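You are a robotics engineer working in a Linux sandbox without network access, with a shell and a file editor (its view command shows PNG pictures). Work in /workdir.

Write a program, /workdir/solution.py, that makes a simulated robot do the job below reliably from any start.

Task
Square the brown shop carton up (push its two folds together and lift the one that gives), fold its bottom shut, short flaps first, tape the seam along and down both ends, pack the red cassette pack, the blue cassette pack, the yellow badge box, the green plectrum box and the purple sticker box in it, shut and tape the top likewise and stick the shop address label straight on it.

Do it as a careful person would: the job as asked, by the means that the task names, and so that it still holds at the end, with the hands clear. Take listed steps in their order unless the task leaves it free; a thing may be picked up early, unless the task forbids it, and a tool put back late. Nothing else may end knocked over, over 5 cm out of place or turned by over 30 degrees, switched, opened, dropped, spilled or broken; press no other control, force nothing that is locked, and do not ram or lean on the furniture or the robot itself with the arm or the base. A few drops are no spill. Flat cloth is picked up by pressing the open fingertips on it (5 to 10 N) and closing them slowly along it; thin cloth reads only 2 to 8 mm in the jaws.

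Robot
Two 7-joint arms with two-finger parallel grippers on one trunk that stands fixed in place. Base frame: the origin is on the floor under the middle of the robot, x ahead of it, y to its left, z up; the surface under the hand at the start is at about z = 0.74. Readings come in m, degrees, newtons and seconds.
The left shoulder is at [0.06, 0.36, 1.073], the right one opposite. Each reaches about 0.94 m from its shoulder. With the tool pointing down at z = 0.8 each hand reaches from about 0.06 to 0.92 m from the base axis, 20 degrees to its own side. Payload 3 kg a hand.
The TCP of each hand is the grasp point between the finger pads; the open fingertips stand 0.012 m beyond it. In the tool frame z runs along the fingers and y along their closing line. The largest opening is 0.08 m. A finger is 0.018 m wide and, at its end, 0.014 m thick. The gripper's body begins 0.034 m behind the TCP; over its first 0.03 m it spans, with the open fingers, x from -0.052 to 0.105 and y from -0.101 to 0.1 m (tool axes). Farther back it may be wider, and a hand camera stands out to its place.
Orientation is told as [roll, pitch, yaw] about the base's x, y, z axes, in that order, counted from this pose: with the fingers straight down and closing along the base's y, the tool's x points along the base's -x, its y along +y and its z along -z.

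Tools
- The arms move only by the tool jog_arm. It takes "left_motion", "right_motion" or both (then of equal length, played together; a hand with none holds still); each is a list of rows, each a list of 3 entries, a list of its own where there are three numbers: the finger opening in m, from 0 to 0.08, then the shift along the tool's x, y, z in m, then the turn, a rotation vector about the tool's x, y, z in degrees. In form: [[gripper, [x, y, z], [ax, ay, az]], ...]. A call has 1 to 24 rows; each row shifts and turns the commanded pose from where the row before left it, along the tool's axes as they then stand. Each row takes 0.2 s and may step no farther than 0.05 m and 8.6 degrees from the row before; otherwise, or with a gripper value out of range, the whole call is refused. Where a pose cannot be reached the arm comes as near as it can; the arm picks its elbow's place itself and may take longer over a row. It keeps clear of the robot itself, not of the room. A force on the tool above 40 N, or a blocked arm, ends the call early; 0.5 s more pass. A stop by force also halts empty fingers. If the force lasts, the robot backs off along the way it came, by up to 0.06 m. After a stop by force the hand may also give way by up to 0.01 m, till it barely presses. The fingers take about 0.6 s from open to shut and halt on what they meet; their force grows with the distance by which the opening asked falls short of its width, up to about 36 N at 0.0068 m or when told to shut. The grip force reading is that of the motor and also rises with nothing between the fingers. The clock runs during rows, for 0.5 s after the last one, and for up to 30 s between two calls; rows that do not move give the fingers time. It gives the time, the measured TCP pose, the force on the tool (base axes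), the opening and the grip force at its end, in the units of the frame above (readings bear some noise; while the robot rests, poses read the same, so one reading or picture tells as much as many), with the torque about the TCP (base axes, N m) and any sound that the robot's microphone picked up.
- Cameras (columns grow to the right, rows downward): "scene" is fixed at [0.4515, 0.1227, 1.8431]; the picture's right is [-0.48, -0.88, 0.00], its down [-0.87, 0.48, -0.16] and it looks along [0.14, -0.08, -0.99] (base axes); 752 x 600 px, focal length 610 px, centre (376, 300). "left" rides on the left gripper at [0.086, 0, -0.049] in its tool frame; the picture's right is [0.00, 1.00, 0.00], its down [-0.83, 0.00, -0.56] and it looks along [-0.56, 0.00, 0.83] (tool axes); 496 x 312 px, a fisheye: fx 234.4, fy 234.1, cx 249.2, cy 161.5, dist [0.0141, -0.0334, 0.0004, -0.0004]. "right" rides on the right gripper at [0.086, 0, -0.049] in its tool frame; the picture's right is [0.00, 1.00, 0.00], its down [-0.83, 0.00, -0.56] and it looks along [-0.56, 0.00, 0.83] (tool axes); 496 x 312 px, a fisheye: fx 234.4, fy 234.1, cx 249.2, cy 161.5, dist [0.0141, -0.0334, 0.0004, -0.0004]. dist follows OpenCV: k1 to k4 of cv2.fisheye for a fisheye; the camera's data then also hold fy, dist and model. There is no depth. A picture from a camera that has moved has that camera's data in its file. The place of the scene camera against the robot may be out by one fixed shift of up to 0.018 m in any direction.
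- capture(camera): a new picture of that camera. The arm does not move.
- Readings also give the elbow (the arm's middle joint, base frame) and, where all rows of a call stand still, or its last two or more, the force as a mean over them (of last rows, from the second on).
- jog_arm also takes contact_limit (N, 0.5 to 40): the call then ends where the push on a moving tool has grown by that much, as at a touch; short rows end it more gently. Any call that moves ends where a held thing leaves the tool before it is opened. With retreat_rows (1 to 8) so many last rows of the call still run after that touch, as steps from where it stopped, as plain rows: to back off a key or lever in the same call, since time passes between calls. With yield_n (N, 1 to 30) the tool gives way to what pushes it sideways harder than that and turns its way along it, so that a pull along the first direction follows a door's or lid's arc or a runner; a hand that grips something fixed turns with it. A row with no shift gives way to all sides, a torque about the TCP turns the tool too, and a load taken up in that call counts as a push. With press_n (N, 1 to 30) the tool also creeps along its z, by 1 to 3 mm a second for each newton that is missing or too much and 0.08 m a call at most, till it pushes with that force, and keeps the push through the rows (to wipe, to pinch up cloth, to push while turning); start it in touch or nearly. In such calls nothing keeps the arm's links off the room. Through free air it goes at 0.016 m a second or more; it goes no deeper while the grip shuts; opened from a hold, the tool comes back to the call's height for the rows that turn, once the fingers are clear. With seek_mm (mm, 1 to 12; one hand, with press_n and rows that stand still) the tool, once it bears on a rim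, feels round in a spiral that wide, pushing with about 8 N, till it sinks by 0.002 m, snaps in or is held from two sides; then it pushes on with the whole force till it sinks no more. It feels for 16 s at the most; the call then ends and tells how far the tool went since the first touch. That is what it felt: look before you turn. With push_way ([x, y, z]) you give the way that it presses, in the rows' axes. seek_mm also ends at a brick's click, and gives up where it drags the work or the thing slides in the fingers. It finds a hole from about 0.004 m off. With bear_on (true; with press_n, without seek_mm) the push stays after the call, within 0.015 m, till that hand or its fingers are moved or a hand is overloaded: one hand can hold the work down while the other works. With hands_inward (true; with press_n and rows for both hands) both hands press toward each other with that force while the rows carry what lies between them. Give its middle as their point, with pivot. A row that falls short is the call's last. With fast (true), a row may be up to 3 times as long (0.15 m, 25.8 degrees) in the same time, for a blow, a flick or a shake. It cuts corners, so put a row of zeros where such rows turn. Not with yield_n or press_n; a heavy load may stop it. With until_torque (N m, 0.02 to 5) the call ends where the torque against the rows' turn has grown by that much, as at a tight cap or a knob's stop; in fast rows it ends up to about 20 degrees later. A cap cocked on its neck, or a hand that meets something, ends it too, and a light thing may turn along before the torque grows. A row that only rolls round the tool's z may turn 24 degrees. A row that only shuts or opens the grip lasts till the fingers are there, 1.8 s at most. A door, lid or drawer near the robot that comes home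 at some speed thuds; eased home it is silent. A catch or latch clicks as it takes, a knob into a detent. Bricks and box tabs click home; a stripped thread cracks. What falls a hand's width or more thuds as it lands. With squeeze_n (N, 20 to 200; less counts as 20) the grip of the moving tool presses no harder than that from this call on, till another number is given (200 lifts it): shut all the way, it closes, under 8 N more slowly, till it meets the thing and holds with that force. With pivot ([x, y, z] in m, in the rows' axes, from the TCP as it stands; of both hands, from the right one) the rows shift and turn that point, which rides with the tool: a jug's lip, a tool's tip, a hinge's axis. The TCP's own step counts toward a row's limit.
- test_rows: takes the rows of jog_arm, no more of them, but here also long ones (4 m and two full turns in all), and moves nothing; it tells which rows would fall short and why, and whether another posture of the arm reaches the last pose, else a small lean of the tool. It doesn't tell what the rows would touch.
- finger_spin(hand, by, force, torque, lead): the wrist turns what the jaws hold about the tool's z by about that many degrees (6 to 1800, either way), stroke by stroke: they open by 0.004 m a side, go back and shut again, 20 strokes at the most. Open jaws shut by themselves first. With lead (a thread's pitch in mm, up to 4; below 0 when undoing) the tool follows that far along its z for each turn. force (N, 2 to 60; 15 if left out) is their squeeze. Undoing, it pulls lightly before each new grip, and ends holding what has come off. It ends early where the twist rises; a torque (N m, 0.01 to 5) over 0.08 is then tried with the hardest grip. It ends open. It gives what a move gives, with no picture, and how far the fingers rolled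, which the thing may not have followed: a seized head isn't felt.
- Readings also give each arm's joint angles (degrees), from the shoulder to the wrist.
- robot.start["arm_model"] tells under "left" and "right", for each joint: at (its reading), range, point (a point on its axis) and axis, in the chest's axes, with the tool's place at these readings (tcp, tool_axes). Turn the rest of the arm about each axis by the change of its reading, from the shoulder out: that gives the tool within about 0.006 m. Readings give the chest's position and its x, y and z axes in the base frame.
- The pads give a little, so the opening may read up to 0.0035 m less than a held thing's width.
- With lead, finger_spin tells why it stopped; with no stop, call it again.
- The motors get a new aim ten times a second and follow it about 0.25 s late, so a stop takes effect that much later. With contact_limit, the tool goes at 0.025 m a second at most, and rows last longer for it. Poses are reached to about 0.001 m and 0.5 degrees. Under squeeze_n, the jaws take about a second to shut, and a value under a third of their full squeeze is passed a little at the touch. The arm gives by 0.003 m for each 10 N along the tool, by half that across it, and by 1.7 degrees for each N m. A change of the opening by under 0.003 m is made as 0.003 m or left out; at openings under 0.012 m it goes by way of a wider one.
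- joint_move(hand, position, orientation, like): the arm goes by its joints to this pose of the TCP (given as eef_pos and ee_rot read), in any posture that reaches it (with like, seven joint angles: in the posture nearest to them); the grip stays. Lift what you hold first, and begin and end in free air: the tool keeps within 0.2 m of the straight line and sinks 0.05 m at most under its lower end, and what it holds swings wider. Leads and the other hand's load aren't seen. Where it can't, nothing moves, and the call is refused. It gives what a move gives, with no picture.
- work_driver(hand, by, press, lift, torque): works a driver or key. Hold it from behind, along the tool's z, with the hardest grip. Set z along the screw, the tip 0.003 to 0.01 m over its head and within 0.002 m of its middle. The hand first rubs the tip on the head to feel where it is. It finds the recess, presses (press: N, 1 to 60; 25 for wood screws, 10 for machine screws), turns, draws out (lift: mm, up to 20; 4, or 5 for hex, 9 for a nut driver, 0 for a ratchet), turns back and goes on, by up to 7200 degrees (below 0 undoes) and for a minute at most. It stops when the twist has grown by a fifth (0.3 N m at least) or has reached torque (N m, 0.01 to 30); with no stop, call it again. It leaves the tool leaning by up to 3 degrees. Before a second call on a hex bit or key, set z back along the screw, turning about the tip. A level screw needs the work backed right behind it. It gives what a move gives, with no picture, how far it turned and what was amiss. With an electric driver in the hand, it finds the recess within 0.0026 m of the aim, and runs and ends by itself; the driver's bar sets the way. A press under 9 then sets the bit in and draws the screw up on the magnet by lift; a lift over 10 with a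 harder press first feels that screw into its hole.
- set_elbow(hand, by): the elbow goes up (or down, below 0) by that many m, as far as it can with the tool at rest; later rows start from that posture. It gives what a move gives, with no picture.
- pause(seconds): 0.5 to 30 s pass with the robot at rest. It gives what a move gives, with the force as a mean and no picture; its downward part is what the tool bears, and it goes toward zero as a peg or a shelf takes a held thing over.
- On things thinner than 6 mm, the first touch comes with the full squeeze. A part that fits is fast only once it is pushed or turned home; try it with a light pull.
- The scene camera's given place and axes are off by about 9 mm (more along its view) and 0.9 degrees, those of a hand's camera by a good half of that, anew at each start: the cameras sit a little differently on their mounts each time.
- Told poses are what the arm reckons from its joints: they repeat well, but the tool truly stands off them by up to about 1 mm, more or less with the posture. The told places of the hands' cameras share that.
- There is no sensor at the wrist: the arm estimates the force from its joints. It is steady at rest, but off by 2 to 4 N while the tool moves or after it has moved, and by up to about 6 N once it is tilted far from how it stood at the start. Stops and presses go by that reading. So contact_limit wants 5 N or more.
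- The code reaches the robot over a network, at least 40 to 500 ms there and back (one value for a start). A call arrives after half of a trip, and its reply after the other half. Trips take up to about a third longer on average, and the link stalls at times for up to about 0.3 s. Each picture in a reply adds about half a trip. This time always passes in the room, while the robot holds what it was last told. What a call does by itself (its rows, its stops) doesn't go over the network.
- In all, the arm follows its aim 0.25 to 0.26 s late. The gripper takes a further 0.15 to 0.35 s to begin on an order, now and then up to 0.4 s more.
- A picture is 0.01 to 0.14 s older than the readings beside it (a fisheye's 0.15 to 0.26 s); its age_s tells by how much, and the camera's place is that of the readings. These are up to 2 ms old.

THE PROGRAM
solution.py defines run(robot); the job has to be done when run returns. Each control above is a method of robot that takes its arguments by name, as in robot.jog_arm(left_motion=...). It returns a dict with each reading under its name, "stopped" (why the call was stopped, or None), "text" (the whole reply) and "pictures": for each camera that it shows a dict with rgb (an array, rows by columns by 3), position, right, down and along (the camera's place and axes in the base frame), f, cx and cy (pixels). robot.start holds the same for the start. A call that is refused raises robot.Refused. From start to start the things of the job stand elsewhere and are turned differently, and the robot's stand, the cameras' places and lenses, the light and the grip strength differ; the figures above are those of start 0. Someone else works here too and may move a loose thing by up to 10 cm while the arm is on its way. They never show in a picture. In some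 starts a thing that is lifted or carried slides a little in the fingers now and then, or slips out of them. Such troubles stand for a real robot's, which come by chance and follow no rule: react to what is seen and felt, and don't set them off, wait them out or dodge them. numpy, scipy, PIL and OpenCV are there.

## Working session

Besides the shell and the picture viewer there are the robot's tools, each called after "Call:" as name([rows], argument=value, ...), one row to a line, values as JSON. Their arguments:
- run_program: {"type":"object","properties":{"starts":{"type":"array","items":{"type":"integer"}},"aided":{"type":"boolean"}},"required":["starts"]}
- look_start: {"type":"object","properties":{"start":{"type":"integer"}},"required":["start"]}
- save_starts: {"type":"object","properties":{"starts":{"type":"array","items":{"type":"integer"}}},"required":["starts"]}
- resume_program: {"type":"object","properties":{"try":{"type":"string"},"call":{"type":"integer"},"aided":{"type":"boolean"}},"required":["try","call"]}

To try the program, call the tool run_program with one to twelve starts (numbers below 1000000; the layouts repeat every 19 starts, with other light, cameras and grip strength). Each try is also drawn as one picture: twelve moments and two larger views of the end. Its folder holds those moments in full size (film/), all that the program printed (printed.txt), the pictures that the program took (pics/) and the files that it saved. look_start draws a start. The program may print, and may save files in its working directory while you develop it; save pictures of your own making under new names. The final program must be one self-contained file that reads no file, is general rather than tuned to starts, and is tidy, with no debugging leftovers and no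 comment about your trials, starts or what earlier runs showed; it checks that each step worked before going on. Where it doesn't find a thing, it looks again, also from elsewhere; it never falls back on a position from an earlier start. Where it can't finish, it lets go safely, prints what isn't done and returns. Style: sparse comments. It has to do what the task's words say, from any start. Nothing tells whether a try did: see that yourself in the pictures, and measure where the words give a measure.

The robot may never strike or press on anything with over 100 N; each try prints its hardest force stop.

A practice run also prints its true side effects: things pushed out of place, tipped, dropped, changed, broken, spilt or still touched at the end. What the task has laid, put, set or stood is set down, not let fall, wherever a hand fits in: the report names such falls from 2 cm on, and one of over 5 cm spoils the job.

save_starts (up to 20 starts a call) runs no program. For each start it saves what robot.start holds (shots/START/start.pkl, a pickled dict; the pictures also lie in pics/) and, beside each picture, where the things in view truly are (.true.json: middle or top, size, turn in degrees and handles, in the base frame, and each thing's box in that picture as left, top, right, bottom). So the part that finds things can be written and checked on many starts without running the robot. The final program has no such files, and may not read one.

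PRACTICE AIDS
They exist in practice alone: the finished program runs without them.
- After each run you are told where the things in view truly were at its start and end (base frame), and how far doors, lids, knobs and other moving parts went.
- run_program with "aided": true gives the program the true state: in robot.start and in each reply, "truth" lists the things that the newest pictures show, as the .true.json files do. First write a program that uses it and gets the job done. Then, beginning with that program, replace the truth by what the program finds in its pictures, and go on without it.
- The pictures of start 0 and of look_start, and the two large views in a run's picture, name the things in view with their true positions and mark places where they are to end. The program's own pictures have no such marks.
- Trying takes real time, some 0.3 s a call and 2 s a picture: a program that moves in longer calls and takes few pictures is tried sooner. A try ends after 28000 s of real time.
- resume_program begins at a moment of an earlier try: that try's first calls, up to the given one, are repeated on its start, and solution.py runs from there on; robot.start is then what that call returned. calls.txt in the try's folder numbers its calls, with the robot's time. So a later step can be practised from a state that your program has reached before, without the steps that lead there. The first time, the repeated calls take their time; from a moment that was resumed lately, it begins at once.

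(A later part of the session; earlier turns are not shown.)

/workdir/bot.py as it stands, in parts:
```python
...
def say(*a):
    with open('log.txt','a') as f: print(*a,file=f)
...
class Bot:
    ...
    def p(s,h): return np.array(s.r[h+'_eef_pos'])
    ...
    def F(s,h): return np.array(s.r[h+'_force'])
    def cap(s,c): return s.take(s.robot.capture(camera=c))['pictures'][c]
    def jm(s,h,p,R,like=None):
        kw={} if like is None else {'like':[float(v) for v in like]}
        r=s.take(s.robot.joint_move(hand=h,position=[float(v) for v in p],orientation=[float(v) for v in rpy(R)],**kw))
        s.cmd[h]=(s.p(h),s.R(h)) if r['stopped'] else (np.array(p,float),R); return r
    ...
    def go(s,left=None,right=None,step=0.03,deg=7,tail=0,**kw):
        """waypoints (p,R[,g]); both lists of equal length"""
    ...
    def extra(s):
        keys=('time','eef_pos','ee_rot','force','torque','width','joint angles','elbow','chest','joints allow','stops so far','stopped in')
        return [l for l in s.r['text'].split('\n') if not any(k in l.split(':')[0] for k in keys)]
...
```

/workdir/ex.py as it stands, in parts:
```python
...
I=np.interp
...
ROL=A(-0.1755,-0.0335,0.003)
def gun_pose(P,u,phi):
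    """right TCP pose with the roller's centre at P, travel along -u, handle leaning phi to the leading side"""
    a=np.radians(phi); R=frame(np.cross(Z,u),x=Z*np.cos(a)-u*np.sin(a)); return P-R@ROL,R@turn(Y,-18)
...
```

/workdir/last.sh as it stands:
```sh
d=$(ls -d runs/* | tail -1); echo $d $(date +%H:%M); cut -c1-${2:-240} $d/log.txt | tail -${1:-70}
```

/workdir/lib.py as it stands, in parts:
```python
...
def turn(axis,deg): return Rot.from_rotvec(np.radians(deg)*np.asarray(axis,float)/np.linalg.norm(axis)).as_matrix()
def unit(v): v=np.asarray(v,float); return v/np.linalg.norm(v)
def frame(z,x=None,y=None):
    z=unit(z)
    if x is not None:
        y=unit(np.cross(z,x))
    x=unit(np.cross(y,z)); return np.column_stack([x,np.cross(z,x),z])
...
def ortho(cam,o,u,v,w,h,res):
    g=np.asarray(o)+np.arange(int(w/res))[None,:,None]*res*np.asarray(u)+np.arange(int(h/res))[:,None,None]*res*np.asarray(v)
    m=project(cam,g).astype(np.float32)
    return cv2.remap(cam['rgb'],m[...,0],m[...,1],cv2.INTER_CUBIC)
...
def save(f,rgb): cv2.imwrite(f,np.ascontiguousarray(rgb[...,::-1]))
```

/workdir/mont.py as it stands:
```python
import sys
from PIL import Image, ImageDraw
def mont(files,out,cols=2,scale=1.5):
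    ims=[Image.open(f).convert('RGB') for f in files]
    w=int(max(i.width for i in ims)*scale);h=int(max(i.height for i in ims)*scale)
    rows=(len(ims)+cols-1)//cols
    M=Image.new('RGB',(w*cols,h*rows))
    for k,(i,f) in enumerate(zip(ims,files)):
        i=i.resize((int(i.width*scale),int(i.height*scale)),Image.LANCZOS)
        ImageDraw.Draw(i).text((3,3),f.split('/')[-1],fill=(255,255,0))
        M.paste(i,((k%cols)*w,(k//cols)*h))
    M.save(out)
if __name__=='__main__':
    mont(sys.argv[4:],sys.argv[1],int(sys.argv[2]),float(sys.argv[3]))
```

Call:
resume_program(try="064_start17", call=286, aided=true)

```text
start 17: the program ran to its end; ended at 679 s after 33 calls; force stops 0; side effects: none; picture: runs/069_start17/film.png
truly, at the start (base frame, m): brown shop carton middle [0.472, 0.066, 0.742], turned -92.0 degrees; red cassette pack middle [0.381, 0.33, 0.775], turned -93.0 degrees; brown shop carton inside top [0.43, 0.068, 0.823], turned -92.0 degrees; blue cassette pack middle [0.549, 0.438, 0.775], turned 129.0 degrees; yellow badge box middle [0.57, 0.323, 0.757], turned 136.0 degrees; green plectrum box middle [0.79, -0.01, 0.753], turned 125.0 degrees; purple sticker box middle [0.768, -0.171, 0.755], turned -30.0 degrees; shop address label middle [0.677, 0.302, 0.815], turned -74.0 degrees; brown shop carton back top flap middle [0.555, -0.097, 0.751], turned to 0.0 degrees (shut 90.0, open 0.0); brown shop carton back wall middle [0.466, -0.094, 0.751], turned to 178.0 degrees (shut 90.0, open 0.0); brown shop carton right top flap middle [0.55, -0.127, 0.745], turned to -0.0 degrees (shut 90.0, open 0.0); brown shop carton right wall middle [0.465, -0.124, 0.745], turned to 2.0 degrees (shut 90.0, open 0.0);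 brown shop carton front top flap middle [0.561, 0.063, 0.742], turned to 0.0 degrees (shut 90.0, open 0.0); brown shop carton left top flap middle [0.558, 0.093, 0.748], turned to 0.0 degrees (shut 90.0, open 0.0); brown shop carton left wall middle [0.473, 0.096, 0.748], turned to 2.0 degrees (shut 90.0, open 0.0); brown shop carton back bottom flap middle [0.377, -0.09, 0.751], turned to 0.0 degrees (shut 90.0, open 0.0)
truly, at the end (base frame, m): brown shop carton middle [0.549, -0.074, 0.79], turned -90.0 degrees; red cassette pack middle [0.465, -0.155, 0.782], turned -4.0 degrees; shop address label middle [0.677, 0.302, 0.815], turned -74.0 degrees; red tape gun middle [0.622, -0.436, 0.769], turned 29.0 degrees; brown shop carton right wall middle [0.467, -0.189, 0.79], turned to 88.0 degrees (shut 90.0, open 0.0); brown shop carton right top flap middle [0.466, -0.148, 0.834], turned to 89.9 degrees (shut 90.0, open 0.0); label feeder middle [0.702, 0.31, 0.777], turned -74.0 degrees; brown shop carton front top flap middle [0.508, -0.074, 0.838], turned to 90.2 degrees (shut 90.0, open 0.0); brown shop carton left top flap middle [0.468, -0.006, 0.834], turned to 89.9 degrees (shut 90.0, open 0.0); brown shop carton back top flap middle [0.426, -0.08, 0.838], turned to 90.2 degrees (shut 90.0, open 0.0); brown shop carton left wall middle [0.467, 0.035, 0.79], turned to 88.0 degrees (shut 90.0, open 0.0)
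truly, parts that move: brown shop carton back top flap turns from 90 (shut) to 0 (open) degrees: 0 at the start, 0 to 90.3 on the way, 90.2 at the end; brown shop carton back wall turns from 90 (shut) to 0 (open) degrees: 178 at the start, 92 to 178 on the way, 92 at the end; brown shop carton right top flap turns from 90 (shut) to 0 (open) degrees: -0 at the start, -0 to 90 on the way, 89.9 at the end; brown shop carton right wall turns from 90 (shut) to 0 (open) degrees: 2 at the start, 2 to 88 on the way, 88 at the end; brown shop carton front top flap turns from 90 (shut) to 0 (open) degrees: 0 at the start, 0 to 90.3 on the way, 90.2 at the end; brown shop carton left top flap turns from 90 (shut) to 0 (open) degrees: 0 at the start, 0 to 90 on the way, 89.9 at the end; brown shop carton left wall turns from 90 (shut) to 0 (open) degrees: 2 at the start, 2 to 88 on the way, 88 at the end; brown shop carton back bottom flap turns from 90 (shut) to 0 (open) degrees: 0 at the start, 0 to 90 on the way, 90 at the end
```

```bash
cd /workdir; ./last.sh 50 200
```

```text
runs/069_start17 01:45
602.9 grip |R 600,-467,768 F0,0,0 w22
606.0 grab |L 468,-3,854 F-3,3,17 w28 |R 600,-468,1018 F-0,-0,-5 w22
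    L90 R90 F90 B90 [0.549, -0.073, 0.79] -90.0 [-0.13, -0.13, 0.0]
[10.7, -35.7, 9.4, 161.3, -128.2, 23.3, -45.5]
[15.4, -16.3, 11.2, 165.1, -140.8, 44.3, -25.5]
617.8 top |L 468,-3,854 F-4,2,18 w28 |R 464,-130,1029 F2,-1,-1 w22 heard: rip, snap, rip
    L90 R90 F90 B90 [0.549, -0.073, 0.79] -90.0 [-0.14, -0.6, 0.4]
622.0 left away |L 566,286,1148 F-2,-0,2 w71 |R 464,-130,1029 F1,-1,-0 w22 heard: rip
    L90 R90 F90 B90 [0.549, -0.073, 0.79] -90.0 [-0.03, -0.73, 0.33]
629.4 along |L 566,286,1148 F1,-2,2 w71 |R 465,149,978 F1,-0,-1 w22 heard: rip, rip
    L90 R90 F90 B90 [0.549, -0.073, 0.79] -90.0 [-0.5, -0.61, 0.32]
638.2 hold |L 466,-137,852 F-3,3,13 w70 |R 465,149,978 F1,-1,-0 w22
    L90 R90 F90 B90 [0.549, -0.073, 0.79] -90.0 [-0.57, -0.56, 0.56]
644.6 corner |L 467,-138,852 F-2,2,12 w70 |R 464,200,924 F2,5,-2 w22 heard: rip
    L90 R90 F90 B90 [0.549, -0.074, 0.79] -90.0 [0.46, -0.37, 0.59]
646.8 down |L 467,-138,852 F-2,1,11 w70 |R 464,200,877 F2,4,-2 w22 heard: rip, snap, rip
    L90 R90 F90 B90 [0.549, -0.074, 0.79] -90.0 [0.53, -0.39, 0.53]
[53.1, 52.0, 22.4, 92.3, -101.5, 95.1, -109.8]
649.9 ph55 |L 467,-138,852 F-2,2,12 w70 |R 465,170,914 F2,1,-6 w22 heard: rip
    L90 R90 F90 B90 [0.549, -0.074, 0.79] -90.0 [0.29, -0.67, 0.43]
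651.9 ph48 |L 467,-138,852 F-2,2,12 w70 |R 465,154,928 F0,-0,-6 w22
    L90 R90 F90 B90 [0.549, -0.074, 0.79] -90.0 [0.32, -0.65, 0.58]
653.7 ph42 |L 467,-138,852 F-2,1,11 w70 |R 464,138,939 F2,2,-5 w22 heard: snap
    L90 R90 F90 B90 [0.549, -0.074, 0.79] -90.0 [0.32, -0.46, 0.46]
655.5 off |L 467,-138,852 F-3,1,12 w70 |R 464,198,938 F1,0,-5 w22
    L90 R90 F90 B90 [0.549, -0.074, 0.79] -90.0 [0.0, -0.53, 0.42]
665.5 back |L 565,286,1148 F0,-1,1 w71 |R 464,-147,1087 F1,-0,-4 w22
    L90 R90 F90 B90 [0.549, -0.074, 0.79] -90.0 [-0.11, -0.56, 0.34]
```

View /workdir/runs/069_start17/film.png

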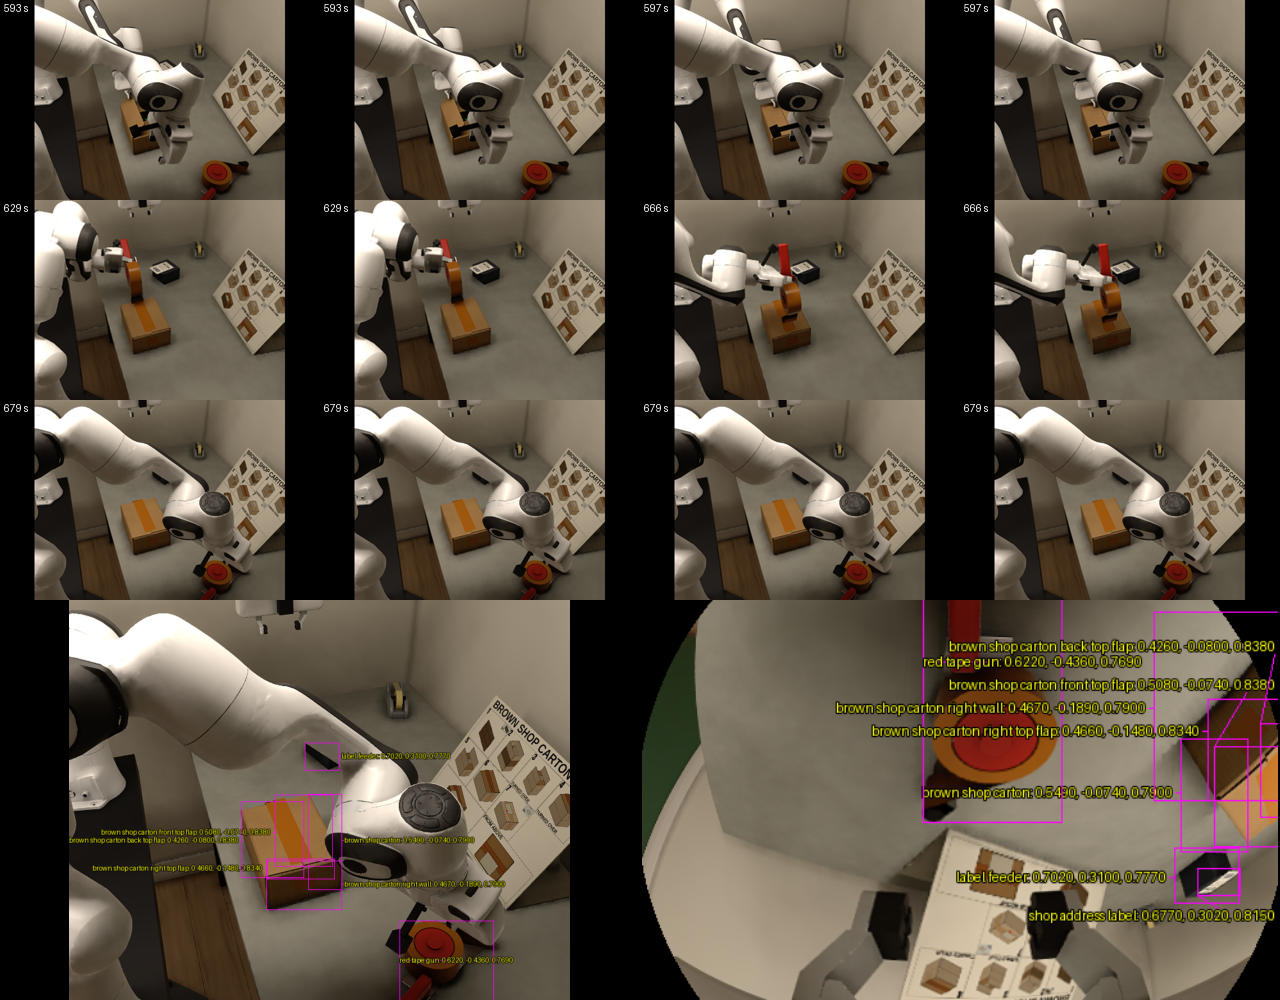

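```bash
cd /workdir; tail -36 runs/069_start17/calls.txt | cut -c1-150 | head -40
cat > solution.py <<'E'
import sys; sys.path.insert(0,'/workdir')
from ex import *
def camat(P,eye,down):
    """TCP pose that puts the hand camera at eye looking at P"""
    z=unit(P-eye); d=unit(down-z*(down@z)); r=np.cross(d,z)
    C=np.column_stack([r,d,z]); M=np.array([[0,1,0],[-0.829,0,-0.559],[-0.559,0,0.829]]).T
    R=C@M.T; U,_,V=np.linalg.svd(R); R=U@V
    return eye-R@A(0.086,0,-0.049),R
def run(robot):
    b=Bot(robot); b.g={'left':0.08,'right':0.08}
    c=A(0.467,-0.076,0.790); u=-Y; v=X
    b.jm('right',c+0.2*u+0.10*Z,frame(-Z-0.15*u,x=u),like=[25,-1,-1,131,0,50,-66]); k=b.cap('right')
    a=ortho(k,c+0.113*u-0.09*v+0.06*Z,v,-Z,0.18,0.12,0.0004)
    b.go(right=(c+0.3*u+0.25*Z,None))
    b.jm('left',c-0.2*u+0.10*Z,frame(-Z+0.15*u,x=-u),like=[7,14,32,114,-9,55,-46]); k=b.cap('left')
    a2=ortho(k,c-0.113*u-0.09*v+0.06*Z,v,-Z,0.18,0.12,0.0004)
    b.go(left=(c-0.1*u+0.2*Z,frame(-Z-0.2*u,x=-u))); k=b.cap('left')
    a3=ortho(k,c-0.12*u-0.09*v+0.05*Z,v,u,0.18,0.24,0.0004)
    L=A(0.677,0.302,0.815); f=A(np.cos(np.radians(16)),np.sin(np.radians(16)),0)
    b.jm('left',L-0.12*f+0.06*Z,frame(-Z+0.5*f,x=-f),like=[0,0,5,135,0,50,42]); k=b.cap('left'); save('/workdir/v/b.png',k['rgb'])
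    say(b.T['shop address label'],b.T['label feeder'])
    save('/workdir/v/a.png',np.hstack([np.vstack([a,a2]),a3]))
E
```

```text
284 591.3 s capture
285 592.8 s jog_arm
286 596.5 s jog_arm
287 596.6 s capture
288 599.9 s jog_arm
289 602.9 s jog_arm
290 606.0 s jog_arm
291 606.1 s capture
292 610.5 s joint_move
293 612.4 s jog_arm
294 617.8 s jog_arm
295 617.9 s capture
296 622.0 s jog_arm
297 625.8 s jog_arm
298 629.4 s jog_arm
299 632.6 s jog_arm
300 636.4 s jog_arm
301 638.2 s jog_arm
302 641.4 s jog_arm
303 644.6 s jog_arm
304 646.8 s jog_arm
305 646.9 s capture
306 649.9 s jog_arm
307 651.9 s jog_arm
308 653.7 s jog_arm
309 655.5 s jog_arm
310 658.7 s jog_arm
311 661.7 s jog_arm
312 665.5 s jog_arm
313 665.6 s capture
314 670.4 s joint_move
315 672.6 s jog_arm
316 675.5 s jog_arm
317 677.1 s jog_arm
318 679.1 s jog_arm
319 679.2 s capture
```

Call:
resume_program(try="069_start17", call=319, aided=true)

```text
start 17: the program ran to its end; ended at 691 s after 9 calls; force stops 0; side effects: none; picture: runs/070_start17/film.png
truly, at the start (base frame, m): brown shop carton middle [0.472, 0.066, 0.742], turned -92.0 degrees; red cassette pack middle [0.381, 0.33, 0.775], turned -93.0 degrees; brown shop carton inside top [0.43, 0.068, 0.823], turned -92.0 degrees; blue cassette pack middle [0.549, 0.438, 0.775], turned 129.0 degrees; yellow badge box middle [0.57, 0.323, 0.757], turned 136.0 degrees; green plectrum box middle [0.79, -0.01, 0.753], turned 125.0 degrees; purple sticker box middle [0.768, -0.171, 0.755], turned -30.0 degrees; shop address label middle [0.677, 0.302, 0.815], turned -74.0 degrees; brown shop carton back top flap middle [0.555, -0.097, 0.751], turned to 0.0 degrees (shut 90.0, open 0.0); brown shop carton back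 wall middle [0.466, -0.094, 0.751], turned to 178.0 degrees (shut 90.0, open 0.0); brown shop carton right top flap middle [0.55, -0.127, 0.745], turned to -0.0 degrees (shut 90.0, open 0.0); brown shop carton right wall middle [0.465, -0.124, 0.745], turned to 2.0 degrees (shut 90.0, open 0.0); brown shop carton front top flap middle [0.561, 0.063, 0.742], turned to 0.0 degrees (shut 90.0, open 0.0); brown shop carton left top flap middle [0.558, 0.093, 0.748], turned to 0.0 degrees (shut 90.0, open 0.0); brown shop carton left wall middle [0.473, 0.096, 0.748], turned to 2.0 degrees (shut 90.0, open 0.0); brown shop carton back bottom flap middle [0.377, -0.09, 0.751], turned to 0.0 degrees (shut 90.0, open 0.0)
truly, at the end (base frame, m): brown shop carton middle [0.549, -0.074, 0.79], turned -90.0 degrees; shop address label middle [0.677, 0.302, 0.815], turned -74.0 degrees; label feeder middle [0.702, 0.31, 0.777], turned -74.0 degrees; brown shop carton right top flap middle [0.466, -0.148, 0.834], turned to 89.9 degrees (shut 90.0, open 0.0); brown shop carton right wall middle [0.467, -0.189, 0.79], turned to 88.0 degrees (shut 90.0, open 0.0); red tape gun middle [0.622, -0.436, 0.769], turned 29.0 degrees; brown shop carton front top flap middle [0.508, -0.074, 0.838], turned to 90.2 degrees (shut 90.0, open 0.0); brown shop carton back top flap middle [0.426, -0.08, 0.838], turned to 90.2 degrees (shut 90.0, open 0.0); brown shop carton back wall middle [0.385, -0.08, 0.79], turned to 92.0 degrees (shut 90.0, open 0.0)
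truly, parts that move: brown shop carton back top flap turns from 90 (shut) to 0 (open) degrees: 0 at the start, 0 to 90.3 on the way, 90.2 at the end; brown shop carton back wall turns from 90 (shut) to 0 (open) degrees: 178 at the start, 92 to 178 on the way, 92 at the end; brown shop carton right top flap turns from 90 (shut) to 0 (open) degrees: -0 at the start, -0 to 90 on the way, 89.9 at the end; brown shop carton right wall turns from 90 (shut) to 0 (open) degrees: 2 at the start, 2 to 88 on the way, 88 at the end; brown shop carton front top flap turns from 90 (shut) to 0 (open) degrees: 0 at the start, 0 to 90.3 on the way, 90.2 at the end; brown shop carton left top flap turns from 90 (shut) to 0 (open) degrees: 0 at the start, 0 to 90 on the way, 89.9 at the end; brown shop carton left wall turns from 90 (shut) to 0 (open) degrees: 2 at the start, 2 to 88 on the way, 88 at the end; brown shop carton back bottom flap turns from 90 (shut) to 0 (open) degrees: 0 at the start, 0 to 0 on the way, 0 at the end
```

```bash
cd /workdir; ./last.sh 50 900; python mont.py v/m.png 2 1 v/a.png v/b.png
```

```text
runs/070_start17 01:50
{'name': 'shop address label', 'centre': [0.677, 0.302, 0.815], 'size': [0.076, 0.114, 0.0], 'yaw': -74.0, 'tilt': 0, 'foot_top_z': [0.814, 0.816]} {'name': 'label feeder', 'centre': [0.702, 0.31, 0.777], 'size': [0.12, 0.118, 0.075], 'yaw': -74.0, 'tilt': 0, 'foot_top_z': [0.74, 0.815]}
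```

View /workdir/v/m.png

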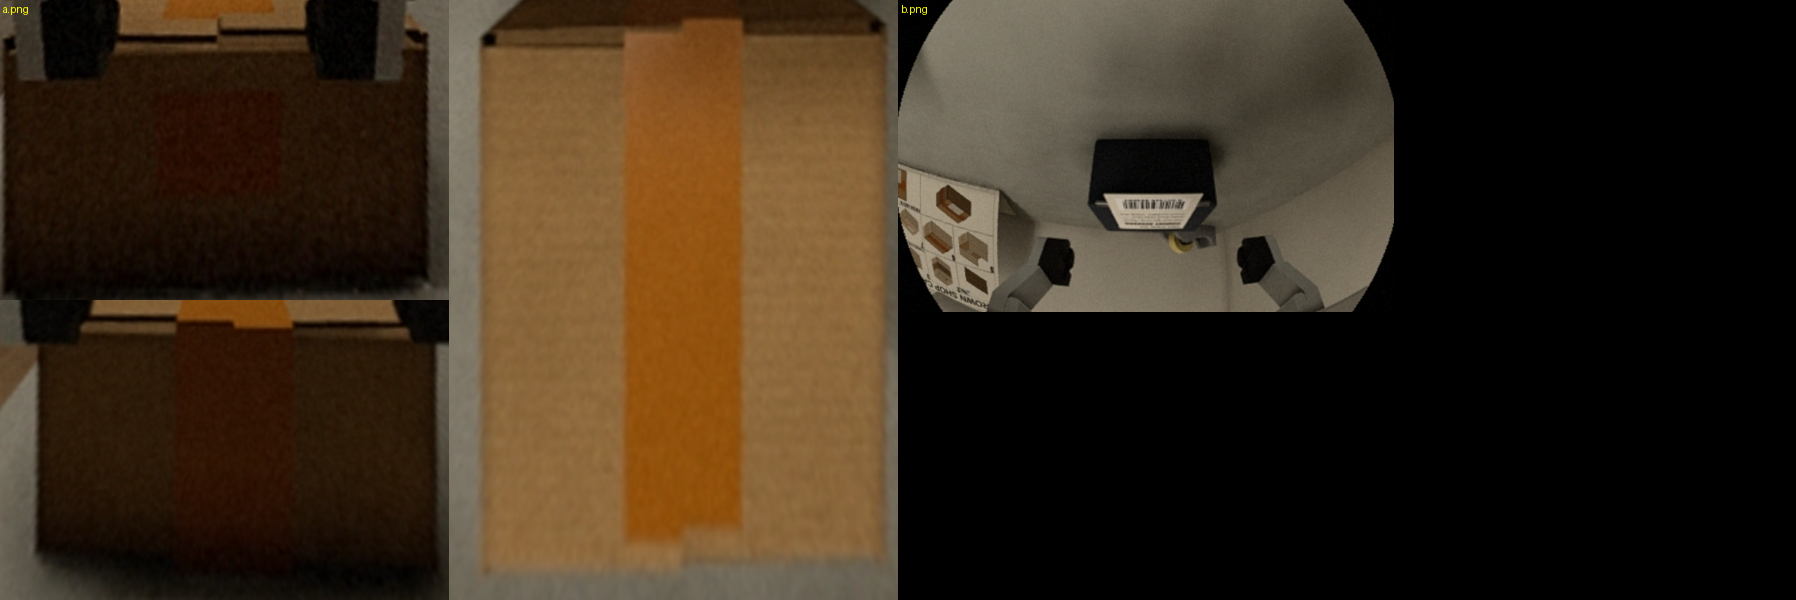

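```bash
cd /workdir; for n in 036 037 038 039 040 041 042 043 044 045; do echo "## $n"; grep -h "heard" runs/${n}_start17/log.txt | sed 's/|L[^|]*//; s/ | .*heard/ heard/' | cut -c1-110; done; python - <<'E'
from lib import *
a=cv2.imread('v/a.png')[:,:450].astype(float); a=cv2.GaussianBlur(a,(0,0),1.5)
r=(a[...,2]+2)/(a[...,1]+2)
cv2.imwrite('v/m.png',np.hstack([np.clip(a*4,0,255),np.dstack([np.clip((r-1)*120,0,255)]*3)]).astype(np.uint8))
E
```

```text
## 036
197.9 s0.125 |R 464,-212,1051 F1,-3,-2 w22 heard: rip
206.2 corner |R 463,-200,1108 F2,-4,-0 w22 heard: rip
210.4 s0.06 |R 460,-146,1109 F2,-3,3 w22 heard: rip
## 037
212.5 s.04 |R 459,-127,1110 F2,-4,14 w22 heard: rip
224.8 s0.0 |R 455,-50,1106 F1,-3,12 w22 heard: rip, rip
229.6 s-0.05 |R 449,59,1081 F2,-0,-2 w23 heard: rip, rip, rip
233.8 s-0.1 |R 444,146,1053 F4,-2,0 w23 heard: rip, rip, rip
251.3 ph30 |R 447,107,1037 F2,-1,-2 w22 heard: snap
## 038
## 039
197.1 touch |R 463,-208,1047 F1,-5,-4 w22 heard: rip
201.3 corner |R 463,-200,1108 F3,-4,1 w22 heard: rip
203.7 top |R 459,-131,1109 F2,-3,5 w22 heard: rip
209.9 s0.0 |R 454,-34,1103 F2,-3,4 w22 the left forearm leant on something, up to 18 N heard: rip
215.7 s-0.1 |R 444,146,1057 F2,-3,-1 w22 heard: snap
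## 040
## 041
200.3 top |R 459,-131,1109 F2,-2,4 w22 heard: rip, rip
207.3 s0.0 |R 454,-33,1104 F3,-2,5 w22 heard: rip
210.5 s-0.05 |R 449,72,1077 F3,-3,1 w22 heard: rip, rip
213.1 s-0.1 |R 445,146,1058 F2,-1,1 w22 heard: rip, rip
225.9 h0.025 |R 443,168,1021 F3,2,-2 w22 heard: rip
231.6 ph42 |R 445,137,1022 F3,0,-3 w22 heard: snap
## 042
225.1 h0.035 |R 444,166,1033 F2,2,-2 w22 heard: rip
254.6 back |R 461,-151,1165 F3,-1,-4 w23 heard: snap
## 043
227.7 h0.035 |R 442,196,996 F3,4,-3 w22 heard: rip
229.1 h0.02 |R 442,196,982 F2,3,-4 w22 heard: rip
239.5 ph42 |R 445,134,1018 F3,-0,-4 w22 heard: snap
## 044
242.4 ph42 |R 445,134,1000 F3,-1,-4 w28 heard: snap
## 045
```

View /workdir/v/m.png

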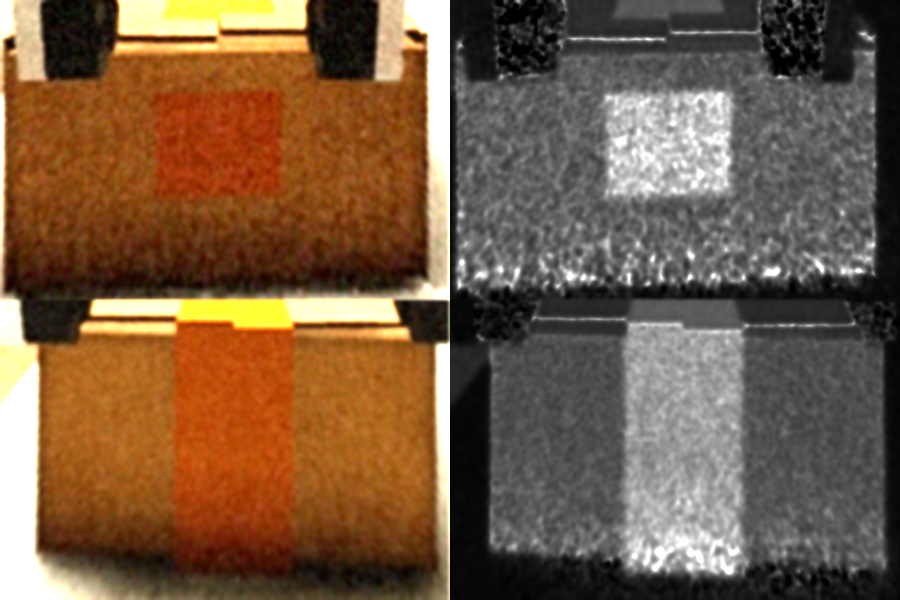

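```bash
cd /workdir
cat > solution.py <<'E'
import sys; sys.path.insert(0,'/workdir')
from ex import *
def run(robot):
    b=Bot(robot); b.g={'left':0.028,'right':0.0}
    c=A(0.467,-0.076,0.790); u=-Y; v=X
    G0,R0=b.cmd['right']
    G=lambda s,h,phi:gun_pose(c+s*u+h*Z,u,phi); ph=8
    def st(t):
        R=b.R('right')@turn(Y,18); P=b.p('right')+R@ROL-c
        say(t,'roller s%.1f h%.1f v%.1f'%(P@u*1e3,P[2]*1e3,P@v*1e3),b.F('right'),b.r['right_wrist_torque'],'L',b.F('left'),*b.extra())
    b.jm('right',*G(0.14,0.12,ph),like=[20,-42,3,164,-146,37,-34])
    b.go(right=[G(0.14,0.0,ph)],step=0.02,tail=2); st('free')
    for s in (0.128,0.125,0.122,0.119,0.116): b.go(right=G(s,0,ph),tail=2); st(f's{s}')
    for h in np.arange(0.006,0.052,0.005): b.go(right=G(0.116,h,ph),tail=2); st(f'h{h:.3f}')
    for a in (15,30,45,60,75,90):
        r=I(a,[0,90],[0.003,0.008]); b.go(right=G(0.113+r*np.cos(np.radians(a)),0.051+r*np.sin(np.radians(a)),ph),tail=2); st(f'a{a}')
    for s in (0.108,0.103,0.098,0.09,0.08,0.06,0.045): b.go(right=G(s,0.059,ph),step=0.005,tail=2); st(f's{s}')
    b.go(right=G(0.045,0.12,ph)); st('up')
    b.jm('right',G0,R0,like=[25,-1,-1,131,0,50,24]); st('away'); Gp=G0-0.25*Z
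    b.go(right=[(Gp+0.02*Z,R0)]); b.go(right=[(Gp-0.002*Z,R0)],step=0.004,tail=2)
    b.go(right=(Gp,R0,0.04),tail=4); b.go(right=(Gp+0.2*Z,R0,0.08))
    b.jm('right',c+0.2*u+0.14*Z,frame(-Z-0.15*u,x=u),like=[25,-1,-1,131,0,50,-66]); k=b.cap('right')
    a=ortho(k,c+0.113*u-0.09*v+0.06*Z,v,-Z,0.18,0.12,0.0004); a3=ortho(k,c-0.09*v+0.05*Z,v,u,0.18,0.12,0.0004)
    save('/workdir/v/a.png',np.vstack([a3,np.clip(cv2.GaussianBlur(a,(0,0),1.5)*3.,0,255).astype(np.uint8)]))
E
```

```text
(no output)
```

Call:
resume_program(try="069_start17", call=291, aided=true)

```text
start 17: the program ran to its end; ended at 662 s after 38 calls; force stops 0; side effects: shop carton back top is still touched; shop carton front top is still touched; picture: runs/071_start17/film.png
truly, at the start (base frame, m): brown shop carton middle [0.472, 0.066, 0.742], turned -92.0 degrees; red cassette pack middle [0.381, 0.33, 0.775], turned -93.0 degrees; brown shop carton inside top [0.43, 0.068, 0.823], turned -92.0 degrees; blue cassette pack middle [0.549, 0.438, 0.775], turned 129.0 degrees; yellow badge box middle [0.57, 0.323, 0.757], turned 136.0 degrees; green plectrum box middle [0.79, -0.01, 0.753], turned 125.0 degrees; purple sticker box middle [0.768, -0.171, 0.755], turned -30.0 degrees; shop address label middle [0.677, 0.302, 0.815], turned -74.0 degrees; brown shop carton back top flap middle [0.555, -0.097, 0.751], turned to 0.0 degrees (shut 90.0, open 0.0); brown shop carton back wall middle [0.466, -0.094, 0.751], turned to 178.0 degrees (shut 90.0, open 0.0); brown shop carton right top flap middle [0.55, -0.127, 0.745], turned to -0.0 degrees (shut 90.0, open 0.0); brown shop carton right wall middle [0.465, -0.124, 0.745], turned to 2.0 degrees (shut 90.0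, open 0.0); brown shop carton front top flap middle [0.561, 0.063, 0.742], turned to 0.0 degrees (shut 90.0, open 0.0); brown shop carton left top flap middle [0.558, 0.093, 0.748], turned to 0.0 degrees (shut 90.0, open 0.0); brown shop carton left wall middle [0.473, 0.096, 0.748], turned to 2.0 degrees (shut 90.0, open 0.0); brown shop carton back bottom flap middle [0.377, -0.09, 0.751], turned to 0.0 degrees (shut 90.0, open 0.0)
truly, at the end (base frame, m): brown shop carton middle [0.549, -0.073, 0.79], turned -90.0 degrees; red cassette pack middle [0.464, -0.154, 0.782], turned -4.0 degrees; shop address label middle [0.677, 0.302, 0.815], turned -74.0 degrees; brown shop carton left top flap middle [0.468, -0.005, 0.834], turned to 90.0 degrees (shut 90.0, open 0.0); brown shop carton left wall middle [0.467, 0.036, 0.79], turned to 88.0 degrees (shut 90.0, open 0.0); brown shop carton front top flap middle [0.508, -0.073, 0.838], turned to 90.3 degrees (shut 90.0, open 0.0); brown shop carton back top flap middle [0.426, -0.079, 0.838], turned to 90.3 degrees (shut 90.0, open 0.0); brown shop carton back wall middle [0.385, -0.079, 0.79], turned to 92.0 degrees (shut 90.0, open 0.0); brown shop carton right top flap middle [0.466, -0.147, 0.834], turned to 90.0 degrees (shut 90.0, open 0.0); brown shop carton right wall middle [0.467, -0.188, 0.79], turned to 88.0 degrees (shut 90.0, open 0.0); red tape gun middle [0.621, -0.435, 0.769], turned 29.0 degrees; label feeder middle [0.702, 0.31, 0.777], turned -74.0 degrees
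truly, parts that move: brown shop carton back top flap turns from 90 (shut) to 0 (open) degrees: 0 at the start, 0 to 90.3 on the way, 90.3 at the end; brown shop carton back wall turns from 90 (shut) to 0 (open) degrees: 178 at the start, 92 to 178 on the way, 92 at the end; brown shop carton right top flap turns from 90 (shut) to 0 (open) degrees: -0 at the start, -0 to 90 on the way, 90 at the end; brown shop carton right wall turns from 90 (shut) to 0 (open) degrees: 2 at the start, 2 to 88 on the way, 88 at the end; brown shop carton front top flap turns from 90 (shut) to 0 (open) degrees: 0 at the start, 0 to 90.3 on the way, 90.3 at the end; brown shop carton left top flap turns from 90 (shut) to 0 (open) degrees: 0 at the start, 0 to 90 on the way, 90 at the end; brown shop carton left wall turns from 90 (shut) to 0 (open) degrees: 2 at the start, 2 to 88 on the way, 88 at the end; brown shop carton back bottom flap turns from 90 (shut) to 0 (open) degrees: 0 at the start, 0 to 90 on the way, 90 at the end
```

```bash
cd /workdir; ./last.sh 50 200
```

```text
runs/071_start17 01:55
free roller s139.7 h0.1 v-0.9 [-0.7 -0.6 -3.6] [-0.03, -0.45, 0.4] L [-3.8  2.5 17.8]
s0.128 roller s127.2 h-0.0 v-0.9 [-0.2 -0.6 -3.5] [-0.15, -0.41, 0.36] L [-3.8  2.3 17.7]
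s0.125 roller s126.0 h0.3 v-0.1 [-0.2 -1.8 -3.6] [-0.4, -0.53, 0.18] L [-3.7  2.4 17.5]
s0.122 roller s125.7 h-0.3 v0.1 [ 0.6 -3.9 -3.4] [-0.73, -0.34, 0.43] L [-3.8  2.6 17.6]
s0.119 roller s123.3 h-0.2 v0.5 [ 0.4 -4.2 -2.9] [-0.62, -0.35, 0.47] L [-3.9  2.4 17.7] heard: rip
s0.116 roller s121.0 h-0.1 v0.6 [ 0.9 -4.1 -3.3] [-0.96, -0.59, 0.45] L [-3.8  2.5 17.7]
h0.006 roller s120.4 h5.0 v-0.2 [ 1.4 -3.8 -4. ] [-0.88, -0.45, 0.41] L [-3.8  2.3 17.7]
h0.011 roller s120.7 h10.9 v0.4 [ 1.8 -4.7 -4.1] [-0.9, -0.73, 0.53] L [-3.6  2.4 17.6] heard: rip
h0.016 roller s120.5 h15.0 v0.0 [ 0.7 -4.4 -5.1] [-0.95, -0.83, 0.43] L [-3.7  2.6 17.7]
h0.021 roller s120.5 h20.6 v0.1 [ 0.3 -3.9 -5.1] [-0.89, -0.82, 0.34] L [-3.8  2.3 17.6]
h0.026 roller s120.3 h25.2 v-0.3 [ 1.2 -4.2 -5. ] [-0.87, -0.66, 0.32] L [-3.7  2.5 17.7]
h0.031 roller s120.4 h30.0 v0.2 [ 0.5 -3.6 -5.4] [-0.64, -0.59, 0.31] L [-3.7  2.6 17.6]
h0.036 roller s120.4 h35.3 v-0.0 [ 1.8 -4.4 -5. ] [-0.86, -0.56, 0.21] L [-3.8  2.4 17.8] heard: rip
h0.041 roller s120.2 h40.1 v0.1 [ 1.9 -4.3 -4.3] [-0.79, -0.43, 0.34] L [-3.7  2.6 17.6]
h0.046 roller s120.3 h45.1 v0.5 [ 1.6 -3.4 -3.9] [-0.85, -0.55, 0.24] L [-3.8  2.5 17.7]
h0.051 roller s117.6 h51.2 v0.4 [ 2.2 -2.4 -2.7] [-0.59, -0.76, 0.33] L [-3.7  2.4 17.5]
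a15 roller s117.3 h51.8 v0.3 [ 2.3 -1.6 -3.4] [-0.44, -0.74, 0.28] L [-3.6  2.3 17.6]
a30 roller s117.2 h54.1 v-0.0 [ 1.8 -1.6 -2.4] [-0.46, -0.49, 0.2] L [-3.5  2.3 17.5]
a45 roller s117.4 h54.5 v-0.2 [ 1.7 -1.5 -4.1] [-0.39, -0.49, 0.17] L [-3.7  2.3 17.6]
a60 roller s116.9 h56.9 v0.4 [ 2.2 -1.1 -3.1] [-0.46, -0.41, 0.18] L [-3.6  2.3 17.6]
a75 roller s115.6 h58.6 v-0.2 [ 1.8 -2.1 -1.6] [-0.31, -0.48, 0.32] L [-3.6  2.2 17.5]
a90 roller s114.1 h59.5 v0.2 [ 2.3 -2.4 -0.2] [-0.48, -0.26, 0.34] L [-3.6  2.4 17.5] heard: rip
s0.108 roller s111.0 h60.8 v0.5 [ 2.3 -3.7  5.1] [-0.64, -0.29, 0.2] L [-0.2  1.4 16.4]
s0.103 roller s101.8 h61.2 v1.1 [ 2.3 -0.9  3.8] [-0.09, -0.5, 0.36] L [-0.2  1.  16.3]
s0.098 roller s97.1 h61.3 v1.4 [ 2.  -1.1  4.7] [-0.11, -0.66, 0.17] L [-0.2  1.1 16.3]
s0.09 roller s89.2 h61.3 v1.3 [ 1.1 -1.   4.1] [-0.14, -0.7, 0.33] L [-0.3  0.9 16.3]
s0.08 roller s79.0 h61.4 v1.6 [ 2.8 -1.4  5.3] [-0.25, -0.55, 0.31] L [-0.3  1.  16.3] heard: rip
s0.06 roller s58.7 h61.5 v1.4 [ 1.4 -0.9  5.8] [-0.28, -0.53, 0.14] L [-0.2  1.  16.3] heard: rip
s0.045 roller s43.6 h61.5 v1.5 [ 0.6 -1.2  5. ] [-0.34, -0.63, 0.32] L [-0.3  1.  16.3] heard: rip
up roller s43.2 h120.1 v0.0 [ 1.9 -1.  -4.9] [0.03, -0.56, 0.13] L [ 0.   1.2 15.9]
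away roller s337.0 h224.5 v302.5 [-2.4  0.3 -3.9] [-0.36, -0.24, -0.17] L [-0.9  1.8 17. ] heard: snap
```

View /workdir/v/a.png

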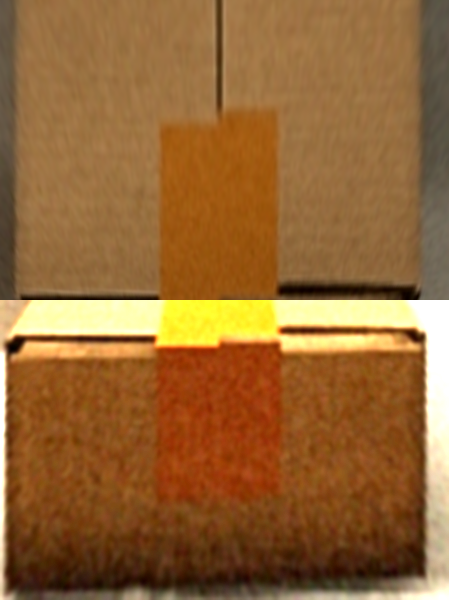

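```bash
cd /workdir
cat >> ex.py <<'E'
def roll(c,u,k,phi,f=5.5,least=0.004):
    """gun pose at way mark k: <0 up the first wall (m), 0..1 first corner, 1..2 top, 2..3 far corner, >3 down the far wall (m)"""
    a=np.radians(I(k,[0,1,2,3],[0,90,90,180])); n=u*np.cos(a)+Z*np.sin(a)
    P=c+I(k,[1,2],[0.1095,-0.1095])*u+(0.0475+min(k,0,3-k))*Z+0.015*n
    p,R=gun_pose(P,u,phi); e=unit(P-p); C=np.outer(e,e)/2500+(np.eye(3)-np.outer(e,e))/450
    f=max(f,least/(n@C@n))
    return gun_pose(P-C@(f*n-Z),u,phi)
def tape2(b,c,u,st):
    v=np.cross(Z,u); G=lambda s,h,phi:gun_pose(c+s*u+h*Z,u,phi); ph=8; K=lambda *a,**k:roll(c,u,*a,**k)
    b.jm('right',*G(0.14,0.12,ph),like=[20,-42,3,164,-146,37,-34])
    b.go(right=[G(0.14,0.0,ph)],step=0.02)
    b.go(right=[K(-0.048,ph)],step=0.006,tail=2); st('touch')
    b.go(right=[K(0,ph)],step=0.004); st('wall')
    b.go(right=[K(k,ph,least=0) for k in np.linspace(0,1,9)[1:]]+[K(1.05,ph)],step=0.004); st('corner')
    b.go(right=[K(1.3,ph)],step=0.006,tail=2); st('top')
    p,R=b.cmd['left']; RV=frame(-Z,x=-u); park=c-0.36*u+0.36*Z+0.1*v
    b.go(left=[(p+0.03*Z,R),(p+0.1*Z-0.2*u,RV),(park,RV,0.07)],step=0.03); st('left away')
    b.go(right=[K(k,I(k,[1.3,1.95],[8,55])) for k in np.linspace(1.3,1.95,24)],step=0.01,tail=2); st('along')
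    top=c+0.063*Z+0.06*u
    b.go(left=[(top+0.28*Z+0.03*v,RV),(top+0.008*Z,RV)]); b.go(left=(top-0.008*Z,RV),step=0.004,tail=2); st('hold')
    for ks in np.linspace(2,3,12).reshape(3,4):
        b.go(right=[K(k,I(k,[2,3],[57,70]),least=0) for k in ks],step=0.004,tail=1); st(f'corner{ks[-1]:.2f}')
    for k in (3.01,3.02,3.03,3.04,3.052): b.go(right=K(k,70,f=6.5),step=0.004,tail=1); st(f'down{k}')
    for ph in [55,48,42,38,34]:
        b.go(right=G(-0.121,-0.005,ph),step=0.005,deg=3,tail=2); st(f'ph{ph}')
        if 'snap' in b.r['text']: break
    b.go(right=G(-0.16,0.01,50),step=0.01); st('off')
    b.go(left=[(top+0.28*Z+0.03*v,RV),(park,RV)])
    b.go(right=[G(-0.16,0.12,45),G(0.1,0.12,20)]); st('back')
def ends(b,c,u):
    v=np.cross(Z,u); o=[]
    for h,s,lk in (('right',1,[25,-1,-1,131,0,50,-66]),('left',-1,[7,14,32,114,-9,55,-46])):
        b.jm(h,c+0.2*s*u+0.14*Z,frame(-Z-0.15*s*u,x=s*u),like=lk); k=b.cap(h)
        a=ortho(k,c+0.113*s*u-0.09*v+0.06*Z,v,-Z,0.18,0.12,0.0004); a3=ortho(k,c-0.09*v+0.05*Z,v,s*u,0.18,0.12,0.0004)
        o.append(np.vstack([a3,np.clip(cv2.GaussianBlur(a,(0,0),1.5)*3.,0,255).astype(np.uint8)]))
        b.go(**{h:(c+0.3*s*u+0.25*Z,None)})
    save('/workdir/v/a.png',np.hstack(o))
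E
cat > solution.py <<'E'
import sys; sys.path.insert(0,'/workdir')
from ex import *
def run(robot):
    b=Bot(robot); b.g={'left':0.028,'right':0.0}; b.cmd['left']=(b.cmd['left'][0]-0.006*Z,b.cmd['left'][1])
    c=A(0.467,-0.076,0.790); u=-Y; v=X
    G0,R0=b.cmd['right']
    def st(t):
        R=b.R('right')@turn(Y,18); P=b.p('right')+R@ROL-c
        say(t,'roller s%.1f h%.1f v%.1f'%(P@u*1e3,P[2]*1e3,P@v*1e3),b.F('right'),b.r['right_wrist_torque'],b.r['right_width'],'L',b.F('left'),*b.extra())
    tape2(b,c,u,st)
    b.jm('right',G0,R0,like=[25,-1,-1,131,0,50,24]); st('away'); Gp=G0-0.25*Z
    b.go(right=[(Gp+0.02*Z,R0)]); b.go(right=[(Gp-0.002*Z,R0)],step=0.004,tail=2)
    b.go(right=(Gp,R0,0.04),tail=4); b.go(right=(Gp+0.2*Z,R0,0.08))
    ends(b,c,u)
E
```

```text
(no output)
```

Call:
resume_program(try="069_start17", call=291, aided=true)

```text
start 17: the program crashed; ended at 667 s after 24 calls; force stops 1, the hardest at 44 N; side effects: shop carton back top is still touched; shop carton front top is still touched; shop gun is still touched; picture: runs/072_start17/film.png
truly, at the start (base frame, m): brown shop carton middle [0.472, 0.066, 0.742], turned -92.0 degrees; red cassette pack middle [0.381, 0.33, 0.775], turned -93.0 degrees; brown shop carton inside top [0.43, 0.068, 0.823], turned -92.0 degrees; blue cassette pack middle [0.549, 0.438, 0.775], turned 129.0 degrees; yellow badge box middle [0.57, 0.323, 0.757], turned 136.0 degrees; green plectrum box middle [0.79, -0.01, 0.753], turned 125.0 degrees; purple sticker box middle [0.768, -0.171, 0.755], turned -30.0 degrees; shop address label middle [0.677, 0.302, 0.815], turned -74.0 degrees; brown shop carton back top flap middle [0.555, -0.097, 0.751], turned to 0.0 degrees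 (shut 90.0, open 0.0); brown shop carton back wall middle [0.466, -0.094, 0.751], turned to 178.0 degrees (shut 90.0, open 0.0); brown shop carton right top flap middle [0.55, -0.127, 0.745], turned to -0.0 degrees (shut 90.0, open 0.0); brown shop carton right wall middle [0.465, -0.124, 0.745], turned to 2.0 degrees (shut 90.0, open 0.0); brown shop carton front top flap middle [0.561, 0.063, 0.742], turned to 0.0 degrees (shut 90.0, open 0.0); brown shop carton left top flap middle [0.558, 0.093, 0.748], turned to 0.0 degrees (shut 90.0, open 0.0); brown shop carton left wall middle [0.473, 0.096, 0.748], turned to 2.0 degrees (shut 90.0, open 0.0); brown shop carton back bottom flap middle [0.377, -0.09, 0.751], turned to 0.0 degrees (shut 90.0, open 0.0)
truly, at the end (base frame, m): brown shop carton middle [0.547, -0.106, 0.79], turned -93.0 degrees; shop address label middle [0.677, 0.302, 0.815], turned -74.0 degrees; brown shop carton right top flap middle [0.46, -0.175, 0.834], turned to 90.0 degrees (shut 90.0, open 0.0); brown shop carton back top flap middle [0.424, -0.105, 0.838], turned to 90.3 degrees (shut 90.0, open 0.0); brown shop carton front top flap middle [0.506, -0.104, 0.838], turned to 90.3 degrees (shut 90.0, open 0.0); red tape gun middle [0.462, 0.123, 0.939], turned -90.0 degrees; brown shop carton right wall middle [0.459, -0.216, 0.79], turned to 88.1 degrees (shut 90.0, open 0.0); brown shop carton left top flap middle [0.47, -0.033, 0.834], turned to 90.0 degrees (shut 90.0, open 0.0); brown shop carton back wall middle [0.383, -0.102, 0.79], turned to 91.9 degrees (shut 90.0, open 0.0); brown shop carton left wall middle [0.471, 0.008, 0.79], turned to 88.1 degrees (shut 90.0, open 0.0); label feeder middle [0.702, 0.31, 0.777],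 turned -74.0 degrees
truly, parts that move: brown shop carton back top flap turns from 90 (shut) to 0 (open) degrees: 0 at the start, 0 to 90.3 on the way, 90.3 at the end; brown shop carton back wall turns from 90 (shut) to 0 (open) degrees: 178 at the start, 91.9 to 178 on the way, 91.9 at the end; brown shop carton right top flap turns from 90 (shut) to 0 (open) degrees: -0 at the start, -0 to 90 on the way, 90 at the end; brown shop carton right wall turns from 90 (shut) to 0 (open) degrees: 2 at the start, 2 to 88.1 on the way, 88.1 at the end; brown shop carton front top flap turns from 90 (shut) to 0 (open) degrees: 0 at the start, 0 to 90.3 on the way, 90.3 at the end; brown shop carton left top flap turns from 90 (shut) to 0 (open) degrees: 0 at the start, 0 to 90 on the way, 90 at the end; brown shop carton left wall turns from 90 (shut) to 0 (open) degrees: 2 at the start, 2 to 88.1 on the way, 88.1 at the end; brown shop carton back bottom flap turns from 90 (shut) to 0 (open) degrees: 0 at the start, 0 to 90 on the way, 90 at the end
Traceback (most recent call last):
  File "solution.py", line 10, in run
    tape2(b,c,u,st)
    ~~~~~^^^^^^^^^^
  File "/workdir/ex.py", line 143, in tape2
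    b.go(right=G(-0.121,-0.005,ph),step=0.005,deg=3,tail=2); st(f'ph{ph}')
    ~~~~^^^^^^^^^^^^^^^^^^^^^^^^^^^^^^^^^^^^^^^^^^^^^^^^^^^
  File "/workdir/bot.py", line 58, in go
    if 'contact_limit' not in kw and s.strict: s.log('abort'); raise Abort()
                                                               ^^^^^^^^^^^^^
bot.Abort
```

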